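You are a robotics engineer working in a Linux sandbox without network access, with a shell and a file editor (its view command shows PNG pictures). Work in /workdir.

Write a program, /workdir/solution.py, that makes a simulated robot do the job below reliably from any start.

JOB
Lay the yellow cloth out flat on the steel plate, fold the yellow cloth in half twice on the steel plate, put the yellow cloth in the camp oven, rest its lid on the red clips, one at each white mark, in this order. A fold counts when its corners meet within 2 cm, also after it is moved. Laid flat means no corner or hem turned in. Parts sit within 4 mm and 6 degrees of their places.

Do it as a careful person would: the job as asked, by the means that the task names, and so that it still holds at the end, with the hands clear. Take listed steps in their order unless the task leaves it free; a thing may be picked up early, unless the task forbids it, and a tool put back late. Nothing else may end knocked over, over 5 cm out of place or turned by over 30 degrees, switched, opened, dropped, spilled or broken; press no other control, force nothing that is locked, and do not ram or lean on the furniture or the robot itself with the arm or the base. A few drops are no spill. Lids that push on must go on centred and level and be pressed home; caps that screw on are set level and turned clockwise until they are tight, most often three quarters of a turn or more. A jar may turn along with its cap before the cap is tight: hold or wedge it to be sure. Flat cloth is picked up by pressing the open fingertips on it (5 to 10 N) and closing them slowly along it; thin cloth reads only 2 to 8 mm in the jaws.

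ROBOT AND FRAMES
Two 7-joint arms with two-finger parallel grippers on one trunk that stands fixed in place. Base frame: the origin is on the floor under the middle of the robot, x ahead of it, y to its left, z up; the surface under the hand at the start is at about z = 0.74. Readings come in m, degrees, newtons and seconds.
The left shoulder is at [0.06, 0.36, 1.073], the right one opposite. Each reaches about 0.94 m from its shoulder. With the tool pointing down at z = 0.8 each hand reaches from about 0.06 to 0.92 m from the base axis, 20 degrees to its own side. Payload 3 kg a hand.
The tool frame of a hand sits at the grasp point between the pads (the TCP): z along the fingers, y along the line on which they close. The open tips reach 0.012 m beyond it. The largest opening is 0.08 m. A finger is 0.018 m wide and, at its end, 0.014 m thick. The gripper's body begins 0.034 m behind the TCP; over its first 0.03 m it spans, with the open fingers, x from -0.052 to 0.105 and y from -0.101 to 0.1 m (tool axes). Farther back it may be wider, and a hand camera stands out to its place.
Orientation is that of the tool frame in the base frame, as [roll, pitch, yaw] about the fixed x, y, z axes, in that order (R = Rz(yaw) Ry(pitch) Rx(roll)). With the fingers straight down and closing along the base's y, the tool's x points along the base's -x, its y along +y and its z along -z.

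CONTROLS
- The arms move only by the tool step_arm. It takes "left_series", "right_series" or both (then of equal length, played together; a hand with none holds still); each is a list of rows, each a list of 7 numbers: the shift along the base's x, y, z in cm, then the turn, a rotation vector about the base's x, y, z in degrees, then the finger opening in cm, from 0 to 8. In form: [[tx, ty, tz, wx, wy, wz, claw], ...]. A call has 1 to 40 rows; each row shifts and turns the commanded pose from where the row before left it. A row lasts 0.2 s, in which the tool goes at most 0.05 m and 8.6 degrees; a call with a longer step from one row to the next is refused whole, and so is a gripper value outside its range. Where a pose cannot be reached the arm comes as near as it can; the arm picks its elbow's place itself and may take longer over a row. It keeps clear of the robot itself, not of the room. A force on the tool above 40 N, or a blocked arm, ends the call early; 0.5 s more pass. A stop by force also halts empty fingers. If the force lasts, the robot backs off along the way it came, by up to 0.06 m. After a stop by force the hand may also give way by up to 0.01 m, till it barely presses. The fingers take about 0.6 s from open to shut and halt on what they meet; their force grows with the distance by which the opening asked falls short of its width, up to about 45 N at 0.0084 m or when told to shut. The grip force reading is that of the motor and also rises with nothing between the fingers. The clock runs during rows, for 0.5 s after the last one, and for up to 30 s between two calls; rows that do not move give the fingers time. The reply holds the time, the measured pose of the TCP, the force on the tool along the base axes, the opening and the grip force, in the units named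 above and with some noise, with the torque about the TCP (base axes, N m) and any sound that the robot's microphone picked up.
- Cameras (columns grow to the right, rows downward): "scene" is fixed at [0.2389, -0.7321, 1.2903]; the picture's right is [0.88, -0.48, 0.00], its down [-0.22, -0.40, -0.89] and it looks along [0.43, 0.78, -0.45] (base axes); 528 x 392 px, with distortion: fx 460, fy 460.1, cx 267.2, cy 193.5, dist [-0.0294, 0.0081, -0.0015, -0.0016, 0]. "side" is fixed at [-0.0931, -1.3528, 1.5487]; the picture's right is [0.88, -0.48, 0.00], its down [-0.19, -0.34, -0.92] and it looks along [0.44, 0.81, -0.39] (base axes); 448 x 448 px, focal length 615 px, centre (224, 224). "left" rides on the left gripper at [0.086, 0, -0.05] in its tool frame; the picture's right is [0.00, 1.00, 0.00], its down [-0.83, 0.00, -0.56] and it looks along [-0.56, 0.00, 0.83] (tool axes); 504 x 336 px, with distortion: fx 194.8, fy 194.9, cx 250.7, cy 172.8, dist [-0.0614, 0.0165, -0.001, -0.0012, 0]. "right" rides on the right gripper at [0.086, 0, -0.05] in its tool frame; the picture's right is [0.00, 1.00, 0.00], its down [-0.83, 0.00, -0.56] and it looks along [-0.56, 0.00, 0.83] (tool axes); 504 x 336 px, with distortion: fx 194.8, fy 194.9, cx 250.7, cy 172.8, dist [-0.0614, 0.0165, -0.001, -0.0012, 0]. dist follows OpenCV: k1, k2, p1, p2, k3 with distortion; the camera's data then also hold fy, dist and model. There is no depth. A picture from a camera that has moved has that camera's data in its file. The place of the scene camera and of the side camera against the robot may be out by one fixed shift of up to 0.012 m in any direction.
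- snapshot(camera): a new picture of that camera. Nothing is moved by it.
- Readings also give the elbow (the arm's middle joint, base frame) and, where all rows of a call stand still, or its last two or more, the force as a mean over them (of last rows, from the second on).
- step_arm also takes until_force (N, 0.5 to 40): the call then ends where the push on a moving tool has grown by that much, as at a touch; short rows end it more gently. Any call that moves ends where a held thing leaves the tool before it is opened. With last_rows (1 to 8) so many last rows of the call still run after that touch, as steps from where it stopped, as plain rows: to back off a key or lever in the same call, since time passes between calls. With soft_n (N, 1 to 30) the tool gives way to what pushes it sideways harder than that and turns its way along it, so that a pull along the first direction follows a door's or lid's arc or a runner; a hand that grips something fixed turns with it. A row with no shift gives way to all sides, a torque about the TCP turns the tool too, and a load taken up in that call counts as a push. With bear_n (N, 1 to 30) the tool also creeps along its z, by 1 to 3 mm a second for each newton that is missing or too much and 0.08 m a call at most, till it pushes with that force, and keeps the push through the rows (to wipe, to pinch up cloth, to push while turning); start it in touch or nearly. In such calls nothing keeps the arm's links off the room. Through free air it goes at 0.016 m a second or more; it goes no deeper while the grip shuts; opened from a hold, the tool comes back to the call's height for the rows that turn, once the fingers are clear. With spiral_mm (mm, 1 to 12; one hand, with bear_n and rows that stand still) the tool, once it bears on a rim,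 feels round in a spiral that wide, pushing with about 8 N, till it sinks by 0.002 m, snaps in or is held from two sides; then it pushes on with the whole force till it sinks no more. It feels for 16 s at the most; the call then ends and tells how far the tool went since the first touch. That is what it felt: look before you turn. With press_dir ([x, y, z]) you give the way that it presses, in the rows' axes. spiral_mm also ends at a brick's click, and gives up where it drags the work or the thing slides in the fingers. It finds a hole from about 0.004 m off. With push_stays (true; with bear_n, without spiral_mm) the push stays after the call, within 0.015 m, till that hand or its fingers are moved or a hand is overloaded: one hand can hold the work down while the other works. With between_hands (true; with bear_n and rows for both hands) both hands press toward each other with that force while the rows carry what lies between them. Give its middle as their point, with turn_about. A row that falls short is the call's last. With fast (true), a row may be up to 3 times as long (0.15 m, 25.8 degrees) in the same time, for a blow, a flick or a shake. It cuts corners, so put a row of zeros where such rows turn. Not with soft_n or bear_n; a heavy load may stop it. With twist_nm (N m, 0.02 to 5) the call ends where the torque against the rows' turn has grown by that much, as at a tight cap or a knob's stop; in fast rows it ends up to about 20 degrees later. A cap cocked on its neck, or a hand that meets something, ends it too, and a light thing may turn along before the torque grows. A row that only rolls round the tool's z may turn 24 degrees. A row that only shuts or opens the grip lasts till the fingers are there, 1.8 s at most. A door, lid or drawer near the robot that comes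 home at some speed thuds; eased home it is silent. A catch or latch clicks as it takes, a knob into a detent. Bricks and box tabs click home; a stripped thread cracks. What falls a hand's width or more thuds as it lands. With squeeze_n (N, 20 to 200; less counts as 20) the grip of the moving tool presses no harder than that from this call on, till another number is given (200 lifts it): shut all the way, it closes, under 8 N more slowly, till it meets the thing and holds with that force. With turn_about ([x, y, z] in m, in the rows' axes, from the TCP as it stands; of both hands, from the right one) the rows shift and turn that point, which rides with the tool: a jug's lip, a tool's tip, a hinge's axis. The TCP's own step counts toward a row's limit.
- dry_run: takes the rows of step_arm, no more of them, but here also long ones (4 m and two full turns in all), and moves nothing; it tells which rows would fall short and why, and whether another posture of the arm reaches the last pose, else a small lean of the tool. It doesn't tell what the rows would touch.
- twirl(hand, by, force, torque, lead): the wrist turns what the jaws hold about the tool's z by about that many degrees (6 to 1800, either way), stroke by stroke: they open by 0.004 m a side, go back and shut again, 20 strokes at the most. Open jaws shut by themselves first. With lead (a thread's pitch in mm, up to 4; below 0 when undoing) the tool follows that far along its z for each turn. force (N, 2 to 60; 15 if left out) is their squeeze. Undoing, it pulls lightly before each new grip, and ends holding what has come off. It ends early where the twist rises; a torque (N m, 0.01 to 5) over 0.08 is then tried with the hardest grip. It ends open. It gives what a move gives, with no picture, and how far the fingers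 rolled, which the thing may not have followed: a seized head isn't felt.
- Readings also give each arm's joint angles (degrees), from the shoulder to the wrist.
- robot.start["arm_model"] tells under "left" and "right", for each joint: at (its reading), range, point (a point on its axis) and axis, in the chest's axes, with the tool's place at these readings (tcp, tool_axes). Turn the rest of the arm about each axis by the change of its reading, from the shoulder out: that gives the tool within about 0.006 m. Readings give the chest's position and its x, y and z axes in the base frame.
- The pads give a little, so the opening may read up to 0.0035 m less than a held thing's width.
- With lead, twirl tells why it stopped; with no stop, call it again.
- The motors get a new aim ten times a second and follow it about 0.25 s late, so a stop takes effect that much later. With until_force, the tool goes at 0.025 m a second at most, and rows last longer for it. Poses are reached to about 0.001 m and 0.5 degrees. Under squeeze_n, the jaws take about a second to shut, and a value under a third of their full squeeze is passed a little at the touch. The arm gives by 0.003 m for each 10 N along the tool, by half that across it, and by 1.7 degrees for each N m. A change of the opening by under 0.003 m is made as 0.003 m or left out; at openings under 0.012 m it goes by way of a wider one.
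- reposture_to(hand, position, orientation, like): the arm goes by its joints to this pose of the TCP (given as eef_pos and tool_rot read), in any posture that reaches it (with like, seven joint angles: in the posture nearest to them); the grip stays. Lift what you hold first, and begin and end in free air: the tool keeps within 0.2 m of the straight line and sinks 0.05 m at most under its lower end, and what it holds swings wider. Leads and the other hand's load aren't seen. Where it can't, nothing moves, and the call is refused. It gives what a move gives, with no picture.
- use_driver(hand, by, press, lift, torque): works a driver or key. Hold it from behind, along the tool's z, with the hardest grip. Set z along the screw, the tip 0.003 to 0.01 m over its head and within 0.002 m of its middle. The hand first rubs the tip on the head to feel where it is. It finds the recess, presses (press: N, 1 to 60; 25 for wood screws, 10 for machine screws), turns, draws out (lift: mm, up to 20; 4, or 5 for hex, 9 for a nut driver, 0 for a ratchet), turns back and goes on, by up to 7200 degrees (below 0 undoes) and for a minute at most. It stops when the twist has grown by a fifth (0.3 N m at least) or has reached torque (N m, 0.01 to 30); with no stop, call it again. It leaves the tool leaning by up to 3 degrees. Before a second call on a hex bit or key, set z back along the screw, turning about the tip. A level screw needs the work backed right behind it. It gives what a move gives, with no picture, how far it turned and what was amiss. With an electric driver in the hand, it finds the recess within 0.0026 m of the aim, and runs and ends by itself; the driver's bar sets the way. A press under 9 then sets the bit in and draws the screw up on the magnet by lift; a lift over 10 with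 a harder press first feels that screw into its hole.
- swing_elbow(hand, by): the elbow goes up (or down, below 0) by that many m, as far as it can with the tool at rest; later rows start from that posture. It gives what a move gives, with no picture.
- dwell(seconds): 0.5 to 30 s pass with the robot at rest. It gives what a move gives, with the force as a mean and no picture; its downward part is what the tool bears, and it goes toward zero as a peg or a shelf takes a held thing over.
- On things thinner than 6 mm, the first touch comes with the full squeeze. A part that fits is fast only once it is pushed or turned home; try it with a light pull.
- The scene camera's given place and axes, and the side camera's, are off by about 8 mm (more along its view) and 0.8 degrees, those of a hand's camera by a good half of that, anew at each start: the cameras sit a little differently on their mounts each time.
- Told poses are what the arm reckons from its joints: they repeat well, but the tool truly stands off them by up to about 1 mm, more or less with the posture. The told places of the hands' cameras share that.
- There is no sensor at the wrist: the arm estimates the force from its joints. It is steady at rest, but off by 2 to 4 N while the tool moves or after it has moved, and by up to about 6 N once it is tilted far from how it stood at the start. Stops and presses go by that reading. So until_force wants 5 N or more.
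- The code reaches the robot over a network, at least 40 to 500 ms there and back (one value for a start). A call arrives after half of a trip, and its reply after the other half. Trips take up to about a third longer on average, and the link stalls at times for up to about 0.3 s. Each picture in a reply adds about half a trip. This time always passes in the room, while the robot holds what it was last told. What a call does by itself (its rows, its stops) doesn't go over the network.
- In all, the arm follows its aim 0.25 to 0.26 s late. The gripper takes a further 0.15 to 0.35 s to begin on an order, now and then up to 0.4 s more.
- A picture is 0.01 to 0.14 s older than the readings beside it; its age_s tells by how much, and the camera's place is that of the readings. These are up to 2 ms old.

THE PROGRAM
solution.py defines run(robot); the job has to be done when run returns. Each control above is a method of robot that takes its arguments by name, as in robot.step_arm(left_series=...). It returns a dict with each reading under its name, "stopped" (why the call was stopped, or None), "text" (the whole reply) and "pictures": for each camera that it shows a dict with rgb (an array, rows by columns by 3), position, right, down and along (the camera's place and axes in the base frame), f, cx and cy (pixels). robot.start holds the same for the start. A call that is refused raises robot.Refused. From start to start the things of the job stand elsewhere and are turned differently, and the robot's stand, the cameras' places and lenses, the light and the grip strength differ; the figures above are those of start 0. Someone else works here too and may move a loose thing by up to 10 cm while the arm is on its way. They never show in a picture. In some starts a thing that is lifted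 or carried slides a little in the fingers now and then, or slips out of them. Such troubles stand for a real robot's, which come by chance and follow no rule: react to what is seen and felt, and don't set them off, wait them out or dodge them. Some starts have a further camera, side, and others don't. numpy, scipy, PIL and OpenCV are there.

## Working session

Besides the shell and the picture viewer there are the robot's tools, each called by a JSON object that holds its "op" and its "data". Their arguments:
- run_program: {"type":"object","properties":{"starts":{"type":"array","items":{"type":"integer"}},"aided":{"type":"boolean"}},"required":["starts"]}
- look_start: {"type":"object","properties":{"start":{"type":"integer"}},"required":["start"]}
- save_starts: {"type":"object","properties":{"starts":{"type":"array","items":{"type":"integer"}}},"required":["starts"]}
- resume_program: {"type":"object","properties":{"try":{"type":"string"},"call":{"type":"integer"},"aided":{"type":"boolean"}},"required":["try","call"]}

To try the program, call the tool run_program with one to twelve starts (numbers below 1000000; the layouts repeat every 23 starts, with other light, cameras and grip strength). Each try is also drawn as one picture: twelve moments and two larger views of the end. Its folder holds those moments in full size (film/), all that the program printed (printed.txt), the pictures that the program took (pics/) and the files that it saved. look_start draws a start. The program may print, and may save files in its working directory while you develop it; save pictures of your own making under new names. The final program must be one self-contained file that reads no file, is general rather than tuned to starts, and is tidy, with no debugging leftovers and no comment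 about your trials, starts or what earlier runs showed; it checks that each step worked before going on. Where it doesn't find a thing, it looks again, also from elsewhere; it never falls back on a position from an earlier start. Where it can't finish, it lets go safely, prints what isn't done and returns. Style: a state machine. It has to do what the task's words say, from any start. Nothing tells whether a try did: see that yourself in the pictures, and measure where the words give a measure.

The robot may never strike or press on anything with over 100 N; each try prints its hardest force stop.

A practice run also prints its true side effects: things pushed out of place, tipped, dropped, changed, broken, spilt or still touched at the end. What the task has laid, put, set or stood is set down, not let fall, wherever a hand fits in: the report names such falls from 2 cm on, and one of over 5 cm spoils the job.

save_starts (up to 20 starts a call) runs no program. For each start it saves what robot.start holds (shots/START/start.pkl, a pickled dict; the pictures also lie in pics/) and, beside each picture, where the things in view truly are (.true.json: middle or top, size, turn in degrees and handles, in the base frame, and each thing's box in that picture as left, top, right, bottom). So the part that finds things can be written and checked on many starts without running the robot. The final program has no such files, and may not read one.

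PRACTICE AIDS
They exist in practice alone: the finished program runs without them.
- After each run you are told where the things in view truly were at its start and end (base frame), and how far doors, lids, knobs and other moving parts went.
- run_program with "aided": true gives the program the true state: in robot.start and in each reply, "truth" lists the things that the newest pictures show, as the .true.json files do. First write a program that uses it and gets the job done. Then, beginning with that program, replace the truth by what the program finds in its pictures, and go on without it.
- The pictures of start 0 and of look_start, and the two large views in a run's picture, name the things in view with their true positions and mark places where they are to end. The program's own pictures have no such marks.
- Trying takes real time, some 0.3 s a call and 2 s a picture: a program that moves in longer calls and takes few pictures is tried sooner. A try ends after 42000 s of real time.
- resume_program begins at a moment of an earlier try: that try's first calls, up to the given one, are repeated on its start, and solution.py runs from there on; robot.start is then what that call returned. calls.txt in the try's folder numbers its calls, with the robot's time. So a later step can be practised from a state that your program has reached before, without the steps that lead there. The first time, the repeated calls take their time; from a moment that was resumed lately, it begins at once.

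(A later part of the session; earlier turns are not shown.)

```bash
cd /workdir/dev; tail -3 ../runs/027_start0/log.txt | cut -c1-300;  grep until_force ../runs/027_start*/log.txt | cut -c14-220; python3 strip.py 027 0.55 flat,slid
```

```text
                                                                   ~~~^~~~~
TypeError: can't multiply sequence by non-int of type 'numpy.bool'

tart0/log.txt:  96.9 l(647 219 938) y-90 w2.3 F(-0 -0 0) r(647 123 936) y90 w1.9 F(0 2 -0) {'until_force': 5} stopped in row 3 (left hand): the force on the tool changed by as much as was asked; the commande
tart1/log.txt:  109.8 l(653 196 941) y-90 w2.6 F(1 -3 1) r(652 112 940) y90 w2.0 F(-2 2 -1) {'until_force': 5} stopped in row 3 (left hand): the force on the tool changed by as much as was asked; the command
tart1/log.txt:  194.8 l(675 223 942) y-90 w2.0 F(1 -2 0) r(676 62 939) y-90 w2.0 F(-2 2 0) {'until_force': 5} stopped in row 3 (left hand): the force on the tool changed by as much as was asked; the commande
tart2/log.txt:  125.0 l(664 191 937) y-90 w1.9 F(-0 -4 -0) r(665 103 938) y90 w1.9 F(-2 2 -2) {'until_force': 5} stopped in row 4 (right hand): the force on the tool changed by as much as was asked; the comm
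tart2/log.txt:  179.5 l(675 228 936) y-90 w2.2 F(0 -3 -1) r(676 90 936) y90 w2.2 F(-4 4 0) {'until_force': 5} stopped in row 4 (left hand): the force on the tool changed by as much as was asked; the commande
tart3/log.txt:  227.4 l(672 186 935) y-90 w2.3 F(1 -3 0) r(672 96 934) y90 w2.0 F(0 3 -2) {'until_force': 5} stopped in row 4 (right hand): the force on the tool changed by as much as was asked; the commande
tart3/log.txt:  265.7 l(632 233 935) y-90 w2.6 F(0 -3 0) r(631 101 935) y90 w2.0 F(-0 3 0) {'until_force': 5} stopped in row 5 (right hand): the force on the tool changed by as much as was asked; the command
tart4/log.txt:  104.0 l(656 217 937) y-90 w2.2 F(-0 -1 -1) r(658 130 936) y90 w2.2 F(-2 2 -2) {'until_force': 5} stopped in row 3 (left hand): the force on the tool changed by as much as was asked; the comma
tart4/log.txt:  140.3 l(632 220 936) y-90 w2.2 F(0 -0 -1) r(632 58 936) y-90 w2.2 F(-0 2 1) {'until_force': 5} stopped in row 3 (right hand): the force on the tool changed by as much as was asked; the comman
tart5/log.txt:  112.1 l(656 216 937) y-90 w2.2 F(0 -4 -0) r(657 127 938) y90 w2.2 F(-1 4 1) {'until_force': 5} stopped in row 4 (left hand): the force on the tool changed by as much as was asked; the command
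tart5/log.txt:  174.7 l(674 236 942) y-90 w2.6 F(-0 -8 -1) r(673 56 944) y-90 w2.6 F(-2 5 0) {'until_force': 5} 
tart6/log.txt:  127.5 l(668 201 936) y-90 w2.5 F(0 -0 1) r(669 97 937) y90 w2.3 F(-1 1 1) {'until_force': 5} stopped in row 5 (left hand): the force on the tool changed by as much as was asked; the commanded
tart6/log.txt:  162.7 l(625 210 936) y-90 w2.1 F(0 -2 2) r(625 67 935) y90 w2.1 F(-1 3 -0) {'until_force': 5} stopped in row 3 (right hand): the force on the tool changed by as much as was asked; the command
```

View /tmp/c.png

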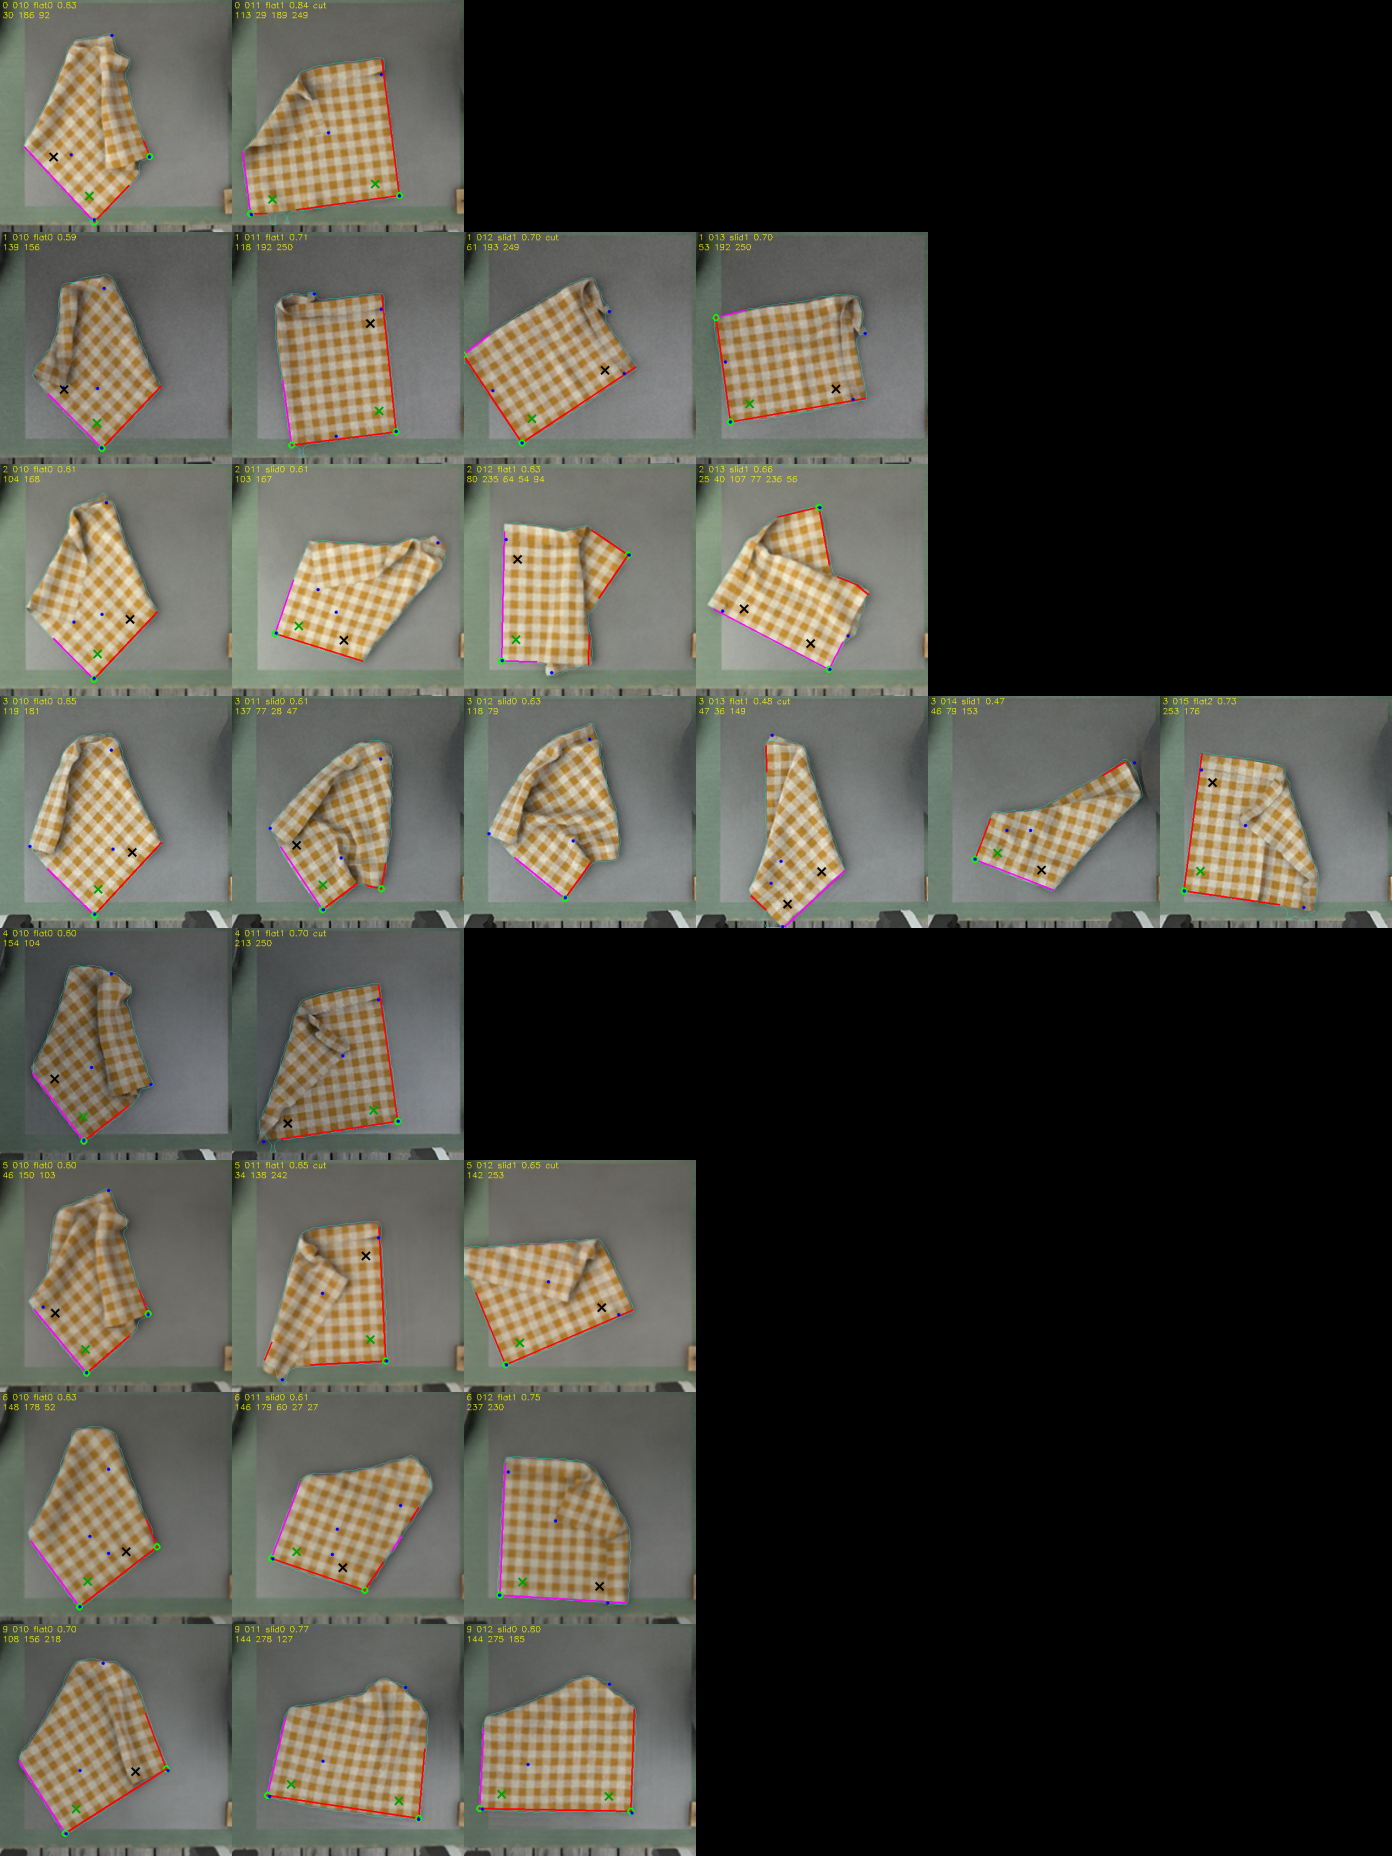

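```bash
cd /workdir/dev; ls; wc -l src/*; cat mk.sh; cat src/10_base.py src/20_view.py src/30_plate.py
```

```text
base0.py
base1.py
cam0.py
exp1.py
exp10.py
exp11.py
exp12.py
exp13.py
exp14.py
exp15.py
exp2.py
exp3.py
exp4.py
exp5.py
exp6.py
exp7.py
exp8.py
exp9.py
lib.py
m023.pkl
mk.sh
mont.py
src
strip.py
t_cal.py
tail0.py
top.py
   82 src/10_base.py
  116 src/20_view.py
   98 src/30_plate.py
  155 src/40_cloth.py
  110 src/60_arms.py
  152 src/70_laundry.py
   30 src/80_job.py
  743 total
#!/bin/bash
cd /workdir/dev; cat src/*.py "$@" > ../solution.py; python3 -m py_compile ../solution.py && rm -rf ../__pycache__
"""Store a camp oven: spread and fold the cloth, put it in the oven, set the clips, rest the lid on them.

The job is a state machine (class Job). Everything is found in the pictures of the two hand
cameras, which are first calibrated on the edges of the steel plate. Lengths are in metres,
angles in degrees, finger openings in centimetres, all in the base frame.
"""
from dataclasses import dataclass

import cv2
import numpy as np
from scipy import ndimage
from scipy.optimize import least_squares
from scipy.spatial.transform import Rotation

HANDS = ('left', 'right')
SIDE = {'left': 1, 'right': -1}
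SURFACE_Z = 0.74                # rough height of the table, refined by the calibration
TIP = 0.012                     # fingertips beyond the TCP
UP = np.array([0.0, 0.0, 1.0])


class Trouble(Exception):
    """A step did not work out."""


# ---------------------------------------------------------------- geometry

def unit(angle):
    return np.array([np.cos(np.radians(angle)), np.sin(np.radians(angle))])


def heading(v):
    return float(np.degrees(np.arctan2(v[1], v[0])))


def wrap(angle, period=360.0):
    return (angle + period / 2) % period - period / 2


def length(v):
    return float(np.linalg.norm(v))


def at(xy, z):
    """Points in the plane, given a height."""
    xy = np.asarray(xy, float)[..., :2]
    return np.concatenate([xy, np.broadcast_to(np.asarray(z, float)[..., None], xy.shape[:-1] + (1,))], -1)


def spin(axis, angle):
    return Rotation.from_rotvec(np.asarray(axis, float) * angle, degrees=True).as_matrix()


def tipped(toward, angle):
    """The turn that swings downward fingers toward a heading."""
    return spin(at(unit(toward - 90), 0), angle)


def tool(yaw=0.0, lean=0.0):
    """Fingers down with the camera on the side opposite to yaw; lean swings the fingers toward yaw."""
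    return tipped(yaw, lean) @ spin(UP, yaw) @ np.diag([-1.0, 1.0, -1.0])


def fit_line(points):
    """Middle and direction of the line through points."""
    middle = points.mean(0)
    return middle, np.linalg.svd(points - middle, full_matrices=False)[2][0]


def crossing(a, u, b, v):
    """Where the lines a + s u and b + t v meet."""
    return a + u * np.linalg.solve(np.array([u, -v]).T, b - a)[0]


def disc(radius):
    return cv2.getStructuringElement(cv2.MORPH_ELLIPSE, (2 * radius + 1, 2 * radius + 1))


def box_corners(x, y, z):
    return np.array([[a, b, c] for a in x for b in y for c in z])


# ---------------------------------------------------------------- pictures

GREEN, WARM, LIGHT = range(3)


class View:
    """A hand camera's picture, as log colours against those of the table top.

    The channels are GREEN (green over red and blue), WARM (red over blue) and LIGHT. Pixels
    that show the hand itself are NaN.
    """

    def __init__(self, picture, tcp, axes, opening, mount):
        self.told_place = np.array(picture['position'], float)
        self.told_axes = np.array([picture['right'], picture['down'], picture['along']], float).T
        self.focal = np.array([picture['f'], picture.get('fy', picture['f'])], float)
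        self.centre = np.array([picture['cx'], picture['cy']], float)
        self.dist = np.array(picture.get('dist', np.zeros(5)), float)
        self.remount(mount)
        r, g, b = np.moveaxis(np.log(picture['rgb'].astype(np.float32) + 4), 2, 0)
        self.colours = np.dstack([g - (r + b) / 2, r - b, (r + g + b) / 3])
        self.colours[self._hand_mask(tcp, axes, opening)] = np.nan
        self.colours -= self._table_colour()

    def remount(self, mount):
        """Correct the told camera pose by a shift and a turn in the camera's own axes."""
        self.place = self.told_place + self.told_axes @ mount[:3]
        self.axes = self.told_axes @ Rotation.from_rotvec(mount[3:], degrees=True).as_matrix()

    def _hand_mask(self, tcp, axes, opening):
        mask = np.zeros(self.colours.shape[:2], np.uint8)
        for side in (-1, 1):
            span = side * (opening / 2 + np.array([-0.004, 0.021]))
            finger = box_corners((-0.013, 0.013), span, (-0.036, TIP + 0.003))
            cv2.fillConvexPoly(mask, cv2.convexHull(self.project(tcp + finger @ axes.T).astype(np.int32)), 1)
        mask[int(self.project(tcp + axes @ [0.036, 0, -0.027])[1]):] = 1
        return mask > 0

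    def _table_colour(self):
        smooth = cv2.blur(self.colours, (5, 5)).reshape(-1, 3)
        green = smooth[(smooth[:, GREEN] > 0.07) & (np.abs(smooth[:, WARM]) < 0.22) & (smooth[:, LIGHT] > 3.6)]
        if len(green) < 1500:
            raise Trouble('the table top is not in the picture')
        rough = np.median(green, axis=0)
        return np.median(green[np.abs(green[:, WARM] - rough[WARM]) < 0.05], axis=0)

    def project(self, points):
        q = (np.asarray(points, float) - self.place) @ self.axes
        depth = np.maximum(q[..., 2], 1e-3)
        x, y = q[..., 0] / depth, q[..., 1] / depth
        r2 = np.minimum(x * x + y * y, 4.0)
        k1, k2, p1, p2, k3 = self.dist
        gain = 1 + r2 * (k1 + r2 * (k2 + r2 * k3))
        flat = np.stack([x * gain + 2 * p1 * x * y + p2 * (r2 + 2 * x * x),
                         y * gain + 2 * p2 * x * y + p1 * (r2 + 2 * y * y)], -1)
        return np.clip(flat * self.focal + self.centre, -3000, 3000)

    def rays(self, pixels):
        """Lines of sight in the camera's own axes."""
        flat = (np.asarray(pixels, float).reshape(-1, 1, 2) - self.centre) / self.focal
        stop = (cv2.TERM_CRITERIA_COUNT, 30, 0)
        return at(cv2.undistortPointsIter(flat, np.eye(3), self.dist, None, None, stop)[:, 0], 1.0)

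    def drop(self, rays, z):
        """Where lines of sight meet the height z."""
        ways = rays @ self.axes.T
        return (self.place + ways * ((z - self.place[2]) / ways[:, 2])[:, None])[:, :2]

    def sample(self, points):
        """The colours seen at points in space."""
        pixels = self.project(points).astype(np.float32)
        grid = pixels.reshape(-1, pixels.shape[-2], 2)
        seen = cv2.remap(self.colours, grid, None, cv2.INTER_LINEAR, borderValue=(np.nan,) * 3)
        return seen.reshape(pixels.shape[:-1] + (3,))


class Plan:
    """A view redrawn as a square map of one height; rows run along y, columns along x."""

    def __init__(self, view, centre, reach, z, step):
        self.step, self.z = step, z
        self.origin = np.asarray(centre, float)[:2] - reach
        ticks = np.arange(int(2 * reach / step) + 1)
        self.xy = self.points(np.dstack(np.meshgrid(ticks, ticks)))
        self.colours = view.sample(at(self.xy, z))

    def points(self, cells):
        return self.origin + self.step * np.asarray(cells, float)

    def read(self, layer, points):
        """The values of a layer of this map at points."""
        cells = (np.asarray(points) - self.origin) / self.step
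        return ndimage.map_coordinates(layer.astype(np.float32), [cells[..., 1], cells[..., 0]], order=1)


def find_step(view, points, normals, z, reach, level):
    """Trace an edge: near each point, where level(colours) passes from below 0 to above 0 along the normal.

    Returns the places found and which of the points they belong to.
    """
    offsets = np.arange(-reach - 0.004, reach + 0.0041, 0.0005)
    levels = level(view.sample(at(points[:, None] + normals[..., None, :] * offsets[:, None], z)))
    levels = np.clip(levels, -1, 1)
    span = 8
    sums = np.cumsum(np.nan_to_num(levels), 1) / span
    after, before = sums[:, 2 * span:] - sums[:, span:-span], sums[:, span:-span] - sums[:, :-2 * span]
    best = np.argmax(after - before, 1)
    rows = np.arange(len(points))
    window = levels[rows[:, None], best[:, None] + np.arange(1, 2 * span + 1)]
    good = (window[:, :3].mean(1) < -0.5) & (window[:, -3:].mean(1) > 0.5) & np.isfinite(window).all(1)
    low, high = window[:, :3].mean(1, keepdims=True), window[:, -3:].mean(1, keepdims=True)
    share = ((window - low) / np.maximum(high - low, 1e-3)).mean(1)
    shift = offsets[best] + 0.00025 + 0.008 * (1 - share)
    return (points + normals * shift[:, None])[good], good


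# ---------------------------------------------------------------- the plate and the cameras' mounts

def greenness(colours):
    """About 1 on the table top, about -1 on bare steel, NaN on anything coloured."""
    level = 1 + colours[..., GREEN] / 0.052
    return np.where(np.abs(colours[..., WARM]) < 0.12, level, np.nan)


@dataclass
class Plate:
    """The steel plate; its own axes u and v run away from the robot and to the left."""
    centre: np.ndarray
    yaw: float
    half: np.ndarray
    z: float
    brink: float                # u of the table's near edge

    def point(self, u, v):
        return self.centre + u * unit(self.yaw) + v * unit(self.yaw + 90)

    def local(self, xy):
        return (np.asarray(xy)[..., :2] - self.centre) @ np.array([unit(self.yaw), unit(self.yaw + 90)]).T

    def sides(self):
        """Outward normal, distance from the middle and half length of each side."""
        return [(unit(self.yaw + 90 * k), self.half[k % 2], self.half[1 - k % 2]) for k in range(4)]


def find_plate(views):
    """The grey rectangle in the green top, from the straight colour steps in all the views."""
    middle, step, bins = np.array([0.75, 0.0]), 0.004, 400
    places, slopes = [], []
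    for view in views:
        plan = Plan(view, middle, 0.55, SURFACE_Z, step)
        level = cv2.GaussianBlur(np.clip(greenness(plan.colours), -1, 1), (3, 3), 0)
        slope = np.nan_to_num(np.dstack(np.gradient(level)[::-1]))
        steep = np.linalg.norm(slope, axis=2) > 0.25
        places.append(plan.xy[steep] - middle)
        slopes.append(slope[steep])
    places, slopes = np.vstack(places), np.vstack(slopes)
    ticks = (np.arange(bins) - bins / 2 + 0.5) * step
    widths = ticks[None, :] - ticks[:, None]

    def profile(angle):
        rise = slopes @ unit(angle)
        square = np.abs(rise) > 0.95 * np.linalg.norm(slopes, axis=1)
        cells = (places @ unit(angle) / step + bins / 2).astype(int)
        return ndimage.gaussian_filter1d(np.bincount(cells[square], rise[square], bins), 1.0)

    def span(angle):
        rise = profile(angle)
        score = np.sqrt(np.outer(np.maximum(-rise, 0), np.maximum(rise, 0))) * ((widths > 0.29) & (widths < 0.5))
        low, high = np.unravel_index(np.argmax(score), score.shape)
        return score[low, high], ticks[low], ticks[high]

    yaw = max(np.arange(-30.0, 30.1), key=lambda a: span(a)[0] + span(a + 90)[0])
    (deep, near, far), (wide, right, left) = span(yaw), span(yaw + 90)
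    if min(deep, wide) < 8:
        raise Trouble('the steel plate is not in sight')
    brink = ticks[np.argmax(profile(yaw) * (ticks < near))]
    centre = middle + unit(yaw) * (near + far) / 2 + unit(yaw + 90) * (right + left) / 2
    return Plate(centre, yaw, np.array([far - near, left - right]) / 2, SURFACE_Z, brink - (near + far) / 2)


def calibrate(views, plate):
    """Fit both cameras' mounts and the plate so that all views agree on the plate's edges."""
    def unpack(x):
        mounts = {'left': x[0:6], 'right': x[6:12]}
        for hand in HANDS:
            for view in views[hand]:
                view.remount(mounts[hand])
        return mounts, Plate(x[12:14], x[14], x[15:17], x[17], plate.brink)

    def misfit(x):
        sides = unpack(x)[1].sides()
        parts = [x[:12] / np.tile([0.005] * 3 + [0.5] * 3, 2), [(x[17] - SURFACE_Z) / 0.004]]
        for view, k, rays in traces:
            gaps = (view.drop(rays, x[17]) - x[12:14]) @ sides[k][0] - sides[k][1]
            parts.append(gaps / 0.002)
        return np.concatenate(parts)

    x = np.r_[np.zeros(12), plate.centre, plate.yaw, plate.half, plate.z]
    for reach in (0.02, 0.004):
        guess, traces = unpack(x)[1], []
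        for view in views['left'] + views['right']:
            for k, (normal, distance, half) in enumerate(guess.sides()):
                along = np.linspace(-0.92, 0.92, 30)[:, None] * half * np.array([-normal[1], normal[0]])
                found, _ = find_step(view, guess.centre + normal * distance + along, normal, guess.z, reach, greenness)
                if len(found) >= 5:
                    traces.append((view, k, view.rays(view.project(at(found, guess.z)))))
        if len(traces) < 12:
            raise Trouble('too few edges of the steel plate are in sight')
        x = least_squares(misfit, x, loss='soft_l1', f_scale=0.5, x_scale='jac').x
    if np.median(np.abs(misfit(x)[13:])) > 0.5:
        raise Trouble('the views of the steel plate disagree')
    return unpack(x)
```

```bash
cd /workdir/dev; cat src/40_cloth.py src/60_arms.py
```

```text
# ---------------------------------------------------------------- the cloth

CLOTH = 0.273                   # side of the square cloth
CHECK = CLOTH / 10              # period of its gingham
GRIP_DEPTH = 0.026              # how far inside a hem the TCP is set down for a pinch
CLOSEST = 0.086                 # least spacing of the two hands


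@dataclass
class Hem:
    """A straight piece of hem that lies open; the cloth is on the left of the way from start to end."""
    start: np.ndarray
    end: np.ndarray
    shade: int                  # 1 where the outermost stripe is yellow, -1 where it is white
    leg_at_start: float = 0.0   # length of the hem that it meets in a corner, if any
    leg_at_end: float = 0.0

    @property
    def span(self):
        return length(self.end - self.start)

    @property
    def along(self):
        return (self.end - self.start) / self.span

    @property
    def inward(self):
        return np.array([-self.along[1], self.along[0]])


@dataclass
class Grips:
    """Two pinch points on one hem, the left one first when the hem faces the robot."""
    points: list
    margins: np.ndarray         # from each to the end of what is seen of the hem
    corners: np.ndarray         # whether that end is a corner of the cloth
    worth: float                # their spacing, less what had to be given up in safe distance

    @property
    def yaw(self):
        return heading(self.points[0] - self.points[1]) - 90

    @property
    def spacing(self):
        return length(self.points[0] - self.points[1])

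    @property
    def middle(self):
        return (self.points[0] + self.points[1]) / 2


class Cloth:
    """The cloth as one view shows it: its outline and the hems along that outline."""

    def __init__(self, view, centre, reach, z):
        self.plan = Plan(view, centre, reach, z + 0.001, 0.001)
        colours = cv2.GaussianBlur(self.plan.colours, (0, 0), 0.8)
        self.warm = np.nan_to_num(colours[..., WARM])
        not_red = colours[..., GREEN] > -0.3
        yellow = cv2.morphologyEx(np.uint8((self.warm > 0.78) & not_red), cv2.MORPH_OPEN, disc(1))
        mask = np.uint8((self.warm > 0.1) & not_red) & cv2.dilate(yellow, disc(25))
        mask = cv2.morphologyEx(cv2.morphologyEx(mask, cv2.MORPH_OPEN, disc(2)), cv2.MORPH_CLOSE, disc(10))
        labels, _ = ndimage.label(mask)
        counts = np.bincount(labels[yellow > 0], minlength=2)[1:]
        if counts.max() < 600:
            raise Trouble('the cloth is not in sight')
        self.mask = ndimage.binary_fill_holes(labels == 1 + np.argmax(counts))
        blind = np.pad(np.isnan(colours[..., WARM]), 1, constant_values=True)
        self.whole = not (cv2.dilate(np.uint8(blind), disc(3))[1:-1, 1:-1] & self.mask).any()
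        self.area = self.mask.sum() * self.plan.step ** 2
        self.centre = self.plan.xy[self.mask].mean(0)
        contour = max(cv2.findContours(np.uint8(self.mask), cv2.RETR_EXTERNAL, cv2.CHAIN_APPROX_NONE)[0], key=len)
        self.outline = self.plan.points(contour[::1 if cv2.contourArea(contour, oriented=True) > 0 else -1, 0])

    def _straight_stretches(self):
        """Evenly spaced points along each nearly straight stretch of the outline, and the way inward from it."""
        smooth = np.float32(1000 * ndimage.gaussian_filter1d(self.outline, 2.5, axis=0, mode='wrap'))
        bends = sorted(np.argmin(np.abs(smooth - p).sum(1)) for p in cv2.approxPolyDP(smooth, 3.5, True))
        for first, last in zip(bends, bends[1:] + [bends[0] + len(smooth)]):
            points = np.take(self.outline, np.arange(first, last + 1), axis=0, mode='wrap')
            if length(points[-1] - points[0]) > 0.02:
                middle, along = fit_line(points)
                along *= np.sign(along @ (points[-1] - points[0]))
                inward = np.array([-along[1], along[0]])
                ticks = np.arange((points[0] - middle) @ along, (points[-1] - middle) @ along, 0.001)
                bow = np.polyfit((points - middle) @ along, (points - middle) @ inward, 2 if len(ticks) > 80 else 1)
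                yield middle + ticks[:, None] * along + np.polyval(bow, ticks)[:, None] * inward, inward

    def hems(self, checks=2):
        """Hems, in order round the outline: behind them so many checks run parallel, beginning with a whole stripe."""
        depths = 0.004 + np.arange(27 * checks) * CHECK / 27
        pieces = []
        for line, inward in self._straight_stretches():
            warm = self.plan.read(self.warm, line[:, None] + depths[:, None] * inward)
            waves = (warm * np.exp(-2j * np.pi * (depths / CHECK - 0.25))).reshape(-1, checks, 27).mean(2)
            waves = ndimage.uniform_filter1d(waves, 27, axis=0, mode='reflect')
            runs = []
            for shade, blur in ((1, 0.0026), (-1, 0.0013)):
                depth = blur - np.angle(shade * waves * np.exp(2j * np.pi * blur / CHECK)) * CHECK / (2 * np.pi)
                good = ((np.abs(depth - blur) < 0.0033) & (np.abs(waves) > 0.06)).all(1)
                for run, in ndimage.find_objects(ndimage.label(good)[0]):
                    if run.stop - run.start >= 18:
                        ends = line[[run.start, run.stop - 1]] + depth[run, 0].mean() * inward
                        runs.append((run.start, Hem(ends[0], ends[1], shade)))
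            pieces += [hem for _, hem in sorted(runs, key=lambda run: run[0])]
        return join_hems(pieces)

    def covers(self, point):
        return self.plan.read(self.mask, np.array([point]))[0] > 0.5

    def hem_grips(self):
        """For each hem, pleated or not, that is open far enough: where two hands can pinch one layer of it."""
        hems = self.hems()
        for k, first in enumerate(hems):
            last = None
            for hem in hems[k:] + hems[:k]:
                if last and not (hem.shade == last.shade and length(hem.start - last.end) < 0.07
                                 and abs(wrap(heading(hem.along) - heading(first.along))) < 30):
                    break
                last = hem
                span, legs = length(last.end - first.start), np.array([first.leg_at_start, last.leg_at_end])
                corners = (legs > 0.06) & ((legs == legs.max()) | (span > CLOTH - 0.02))
                ends = ((first.start, first.along, first.inward), (last.end, -last.along, last.inward))
                wanted, least = np.array([(0.04, 0.033) if corner else
                                          (0.016, 0.012) if self.covers(end - 0.025 * along + 0.012 * inward) else
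                                          (0.05, 0.025) for corner, (end, along, inward) in zip(corners, ends)]).T
                share = max(0.0, (CLOSEST + wanted.sum() - span) / (wanted - least).sum())
                if share <= 1:
                    margins = wanted + share * (least - wanted)
                    points = [end + m * along + GRIP_DEPTH * inward for m, (end, along, inward) in zip(margins, ends)]
                    yield Grips(points, margins, corners, span - wanted.sum())


def join_hems(hems):
    """Join pieces that are in line with each other, and mark the corners where two hems meet."""
    def meeting(a, b):
        return length(b.start - a.end), wrap(heading(b.along) - heading(a.along))

    k = 0
    while len(hems) > 1 and k < len(hems):
        a, b = hems[k - 1], hems[k]
        gap, turn = meeting(a, b)
        if gap < 0.035 and abs(turn) < 16 and a.shade == b.shade and abs((b.start - a.end) @ a.inward) < 0.007:
            a.end = b.end
            del hems[k]
        else:
            k += 1
    for a, b in zip(hems, hems[1:] + hems[:1]):
        gap, turn = meeting(a, b)
        if gap < 0.045 and abs(turn - 90) < 18:
            a.end = b.start = crossing(a.start, a.along, b.start, b.along)
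            a.leg_at_end, b.leg_at_start = b.span, a.span
    return [hem for hem in hems if hem.span > 0.025]


# ---------------------------------------------------------------- the arms

@dataclass
class Pose:
    """Where a hand is to go; whatever is None stays as it is."""
    place: object = None
    axes: object = None
    opening: float = None


def attitude(hand, axes):
    """The tool's tilt (a level rotation vector) and its yaw, the latter within the range of that wrist."""
    normal = np.cross(-UP, axes[:, 2])
    tilt = normal / max(length(normal), 1e-9) * np.degrees(np.arctan2(length(normal), -axes[2, 2]))
    middle = -63.0 * SIDE[hand]
    return np.r_[tilt[:2], middle + wrap(heading(-spin(tilt, -1) @ axes[:, 0]) - middle)]


class Arms:
    """The two arms: their last readings, their moves and their cameras."""

    def __init__(self, robot):
        self.robot, self.state = robot, robot.start
        self.opening = {hand: min(8.0, round(100 * self.width(hand), 1)) for hand in HANDS}
        self.mounts = {hand: np.zeros(6) for hand in HANDS}

    def tcp(self, hand):
        return np.array(self.state[hand + '_eef_pos'])

    def axes(self, hand):
        return Rotation.from_euler('xyz', self.state[hand + '_tool_rot'], degrees=True).as_matrix()

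    def width(self, hand):
        return self.state[hand + '_grip_width']

    def force(self, hand):
        return np.array(self.state[hand + '_force'])

    def look(self, hand):
        picture = self.robot.snapshot(camera=hand)['pictures'][hand]
        return View(picture, self.tcp(hand), self.axes(hand), self.width(hand), self.mounts[hand])

    def rows(self, ways, step, turn):
        """Rows for straight moves through ways, each of which gives some hands a Pose."""
        hands = [hand for hand in HANDS if any(hand in way for way in ways)]
        now = {h: np.r_[self.tcp(h), attitude(h, self.axes(h)), self.opening[h]] for h in hands}
        tracks = {h: [now[h]] for h in hands}
        for way in ways:
            goal = {h: now[h].copy() for h in hands}
            for h, pose in way.items():
                if pose.place is not None:
                    goal[h][:3] = pose.place
                if pose.axes is not None:
                    goal[h][3:6] = attitude(h, pose.axes)
                if pose.opening is not None:
                    goal[h][6] = pose.opening
            gaps = [goal[h] - now[h] for h in hands]
            count = int(max(max(length(g[:3]) / step, (length(g[3:5]) + abs(g[5])) / turn) for g in gaps)) + 1
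            for h in hands:
                tracks[h] += list(np.linspace(now[h], goal[h], count + 1)[1:])
            now = goal
        series = {}
        for h in hands:
            track = np.array(tracks[h])
            turns = (Rotation.from_rotvec(at(track[:, 3:5], 0), degrees=True)
                     * Rotation.from_rotvec(track[:, 5:6] * UP, degrees=True))
            series[h] = np.c_[100 * np.diff(track[:, :3], axis=0),
                              (turns[1:] * turns[:-1].inv()).as_rotvec(degrees=True), track[1:, 6]].tolist()
        return series

    def play(self, series, **options):
        """Run rows. Returns whether a touch ended them; any other stop is trouble."""
        for first in range(0, max(map(len, series.values())), 40):
            part = {hand: rows[first:first + 40] for hand, rows in series.items()}
            self.state = self.robot.step_arm(**{hand + '_series': rows for hand, rows in part.items()}, **options)
            self.opening.update({hand: rows[-1][6] for hand, rows in part.items()})
            stopped = self.state['stopped']
            if stopped and 'until_force' in options and 'left the' not in stopped:
                return True
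            if stopped:
                raise Trouble('a move was stopped: ' + stopped)
            if 'out of reach' in self.state['text']:
                raise Trouble('a pose is out of reach')
        return False

    def move(self, *ways, step=0.045, turn=8.0, **options):
        return self.play(self.rows(ways, step, turn), **options)

    def arrive(self, *ways, within=0.002, **options):
        """Move, then take out what is left of the distance to the last way."""
        self.move(*ways, {hand: Pose() for hand in ways[-1]}, **options)
        for _ in range(3):
            gaps = {hand: pose.place - self.tcp(hand) for hand, pose in ways[-1].items()}
            if all(length(gap) < within for gap in gaps.values()):
                return
            self.move({hand: Pose(self.tcp(hand) + gap * (1 if length(gap) > 0.003 else 0.6), ways[-1][hand].axes)
                       for hand, gap in gaps.items()})

    def work(self, hands, openings, shift=(0, 0, 0), **options):
        """Rows that run through finger openings, all with the same shift of the hands."""
        rows = [[*(100 * np.asarray(shift, float)), 0, 0, 0, opening] for opening in openings]
        return self.play({hand: rows for hand in hands}, **options)

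    def rise(self, hands, z):
        """Lift hands straight up to at least a height."""
        low = {hand: Pose(at(self.tcp(hand), z)) for hand in hands if self.tcp(hand)[2] < z - 0.005}
        if low:
            self.move(low)
```

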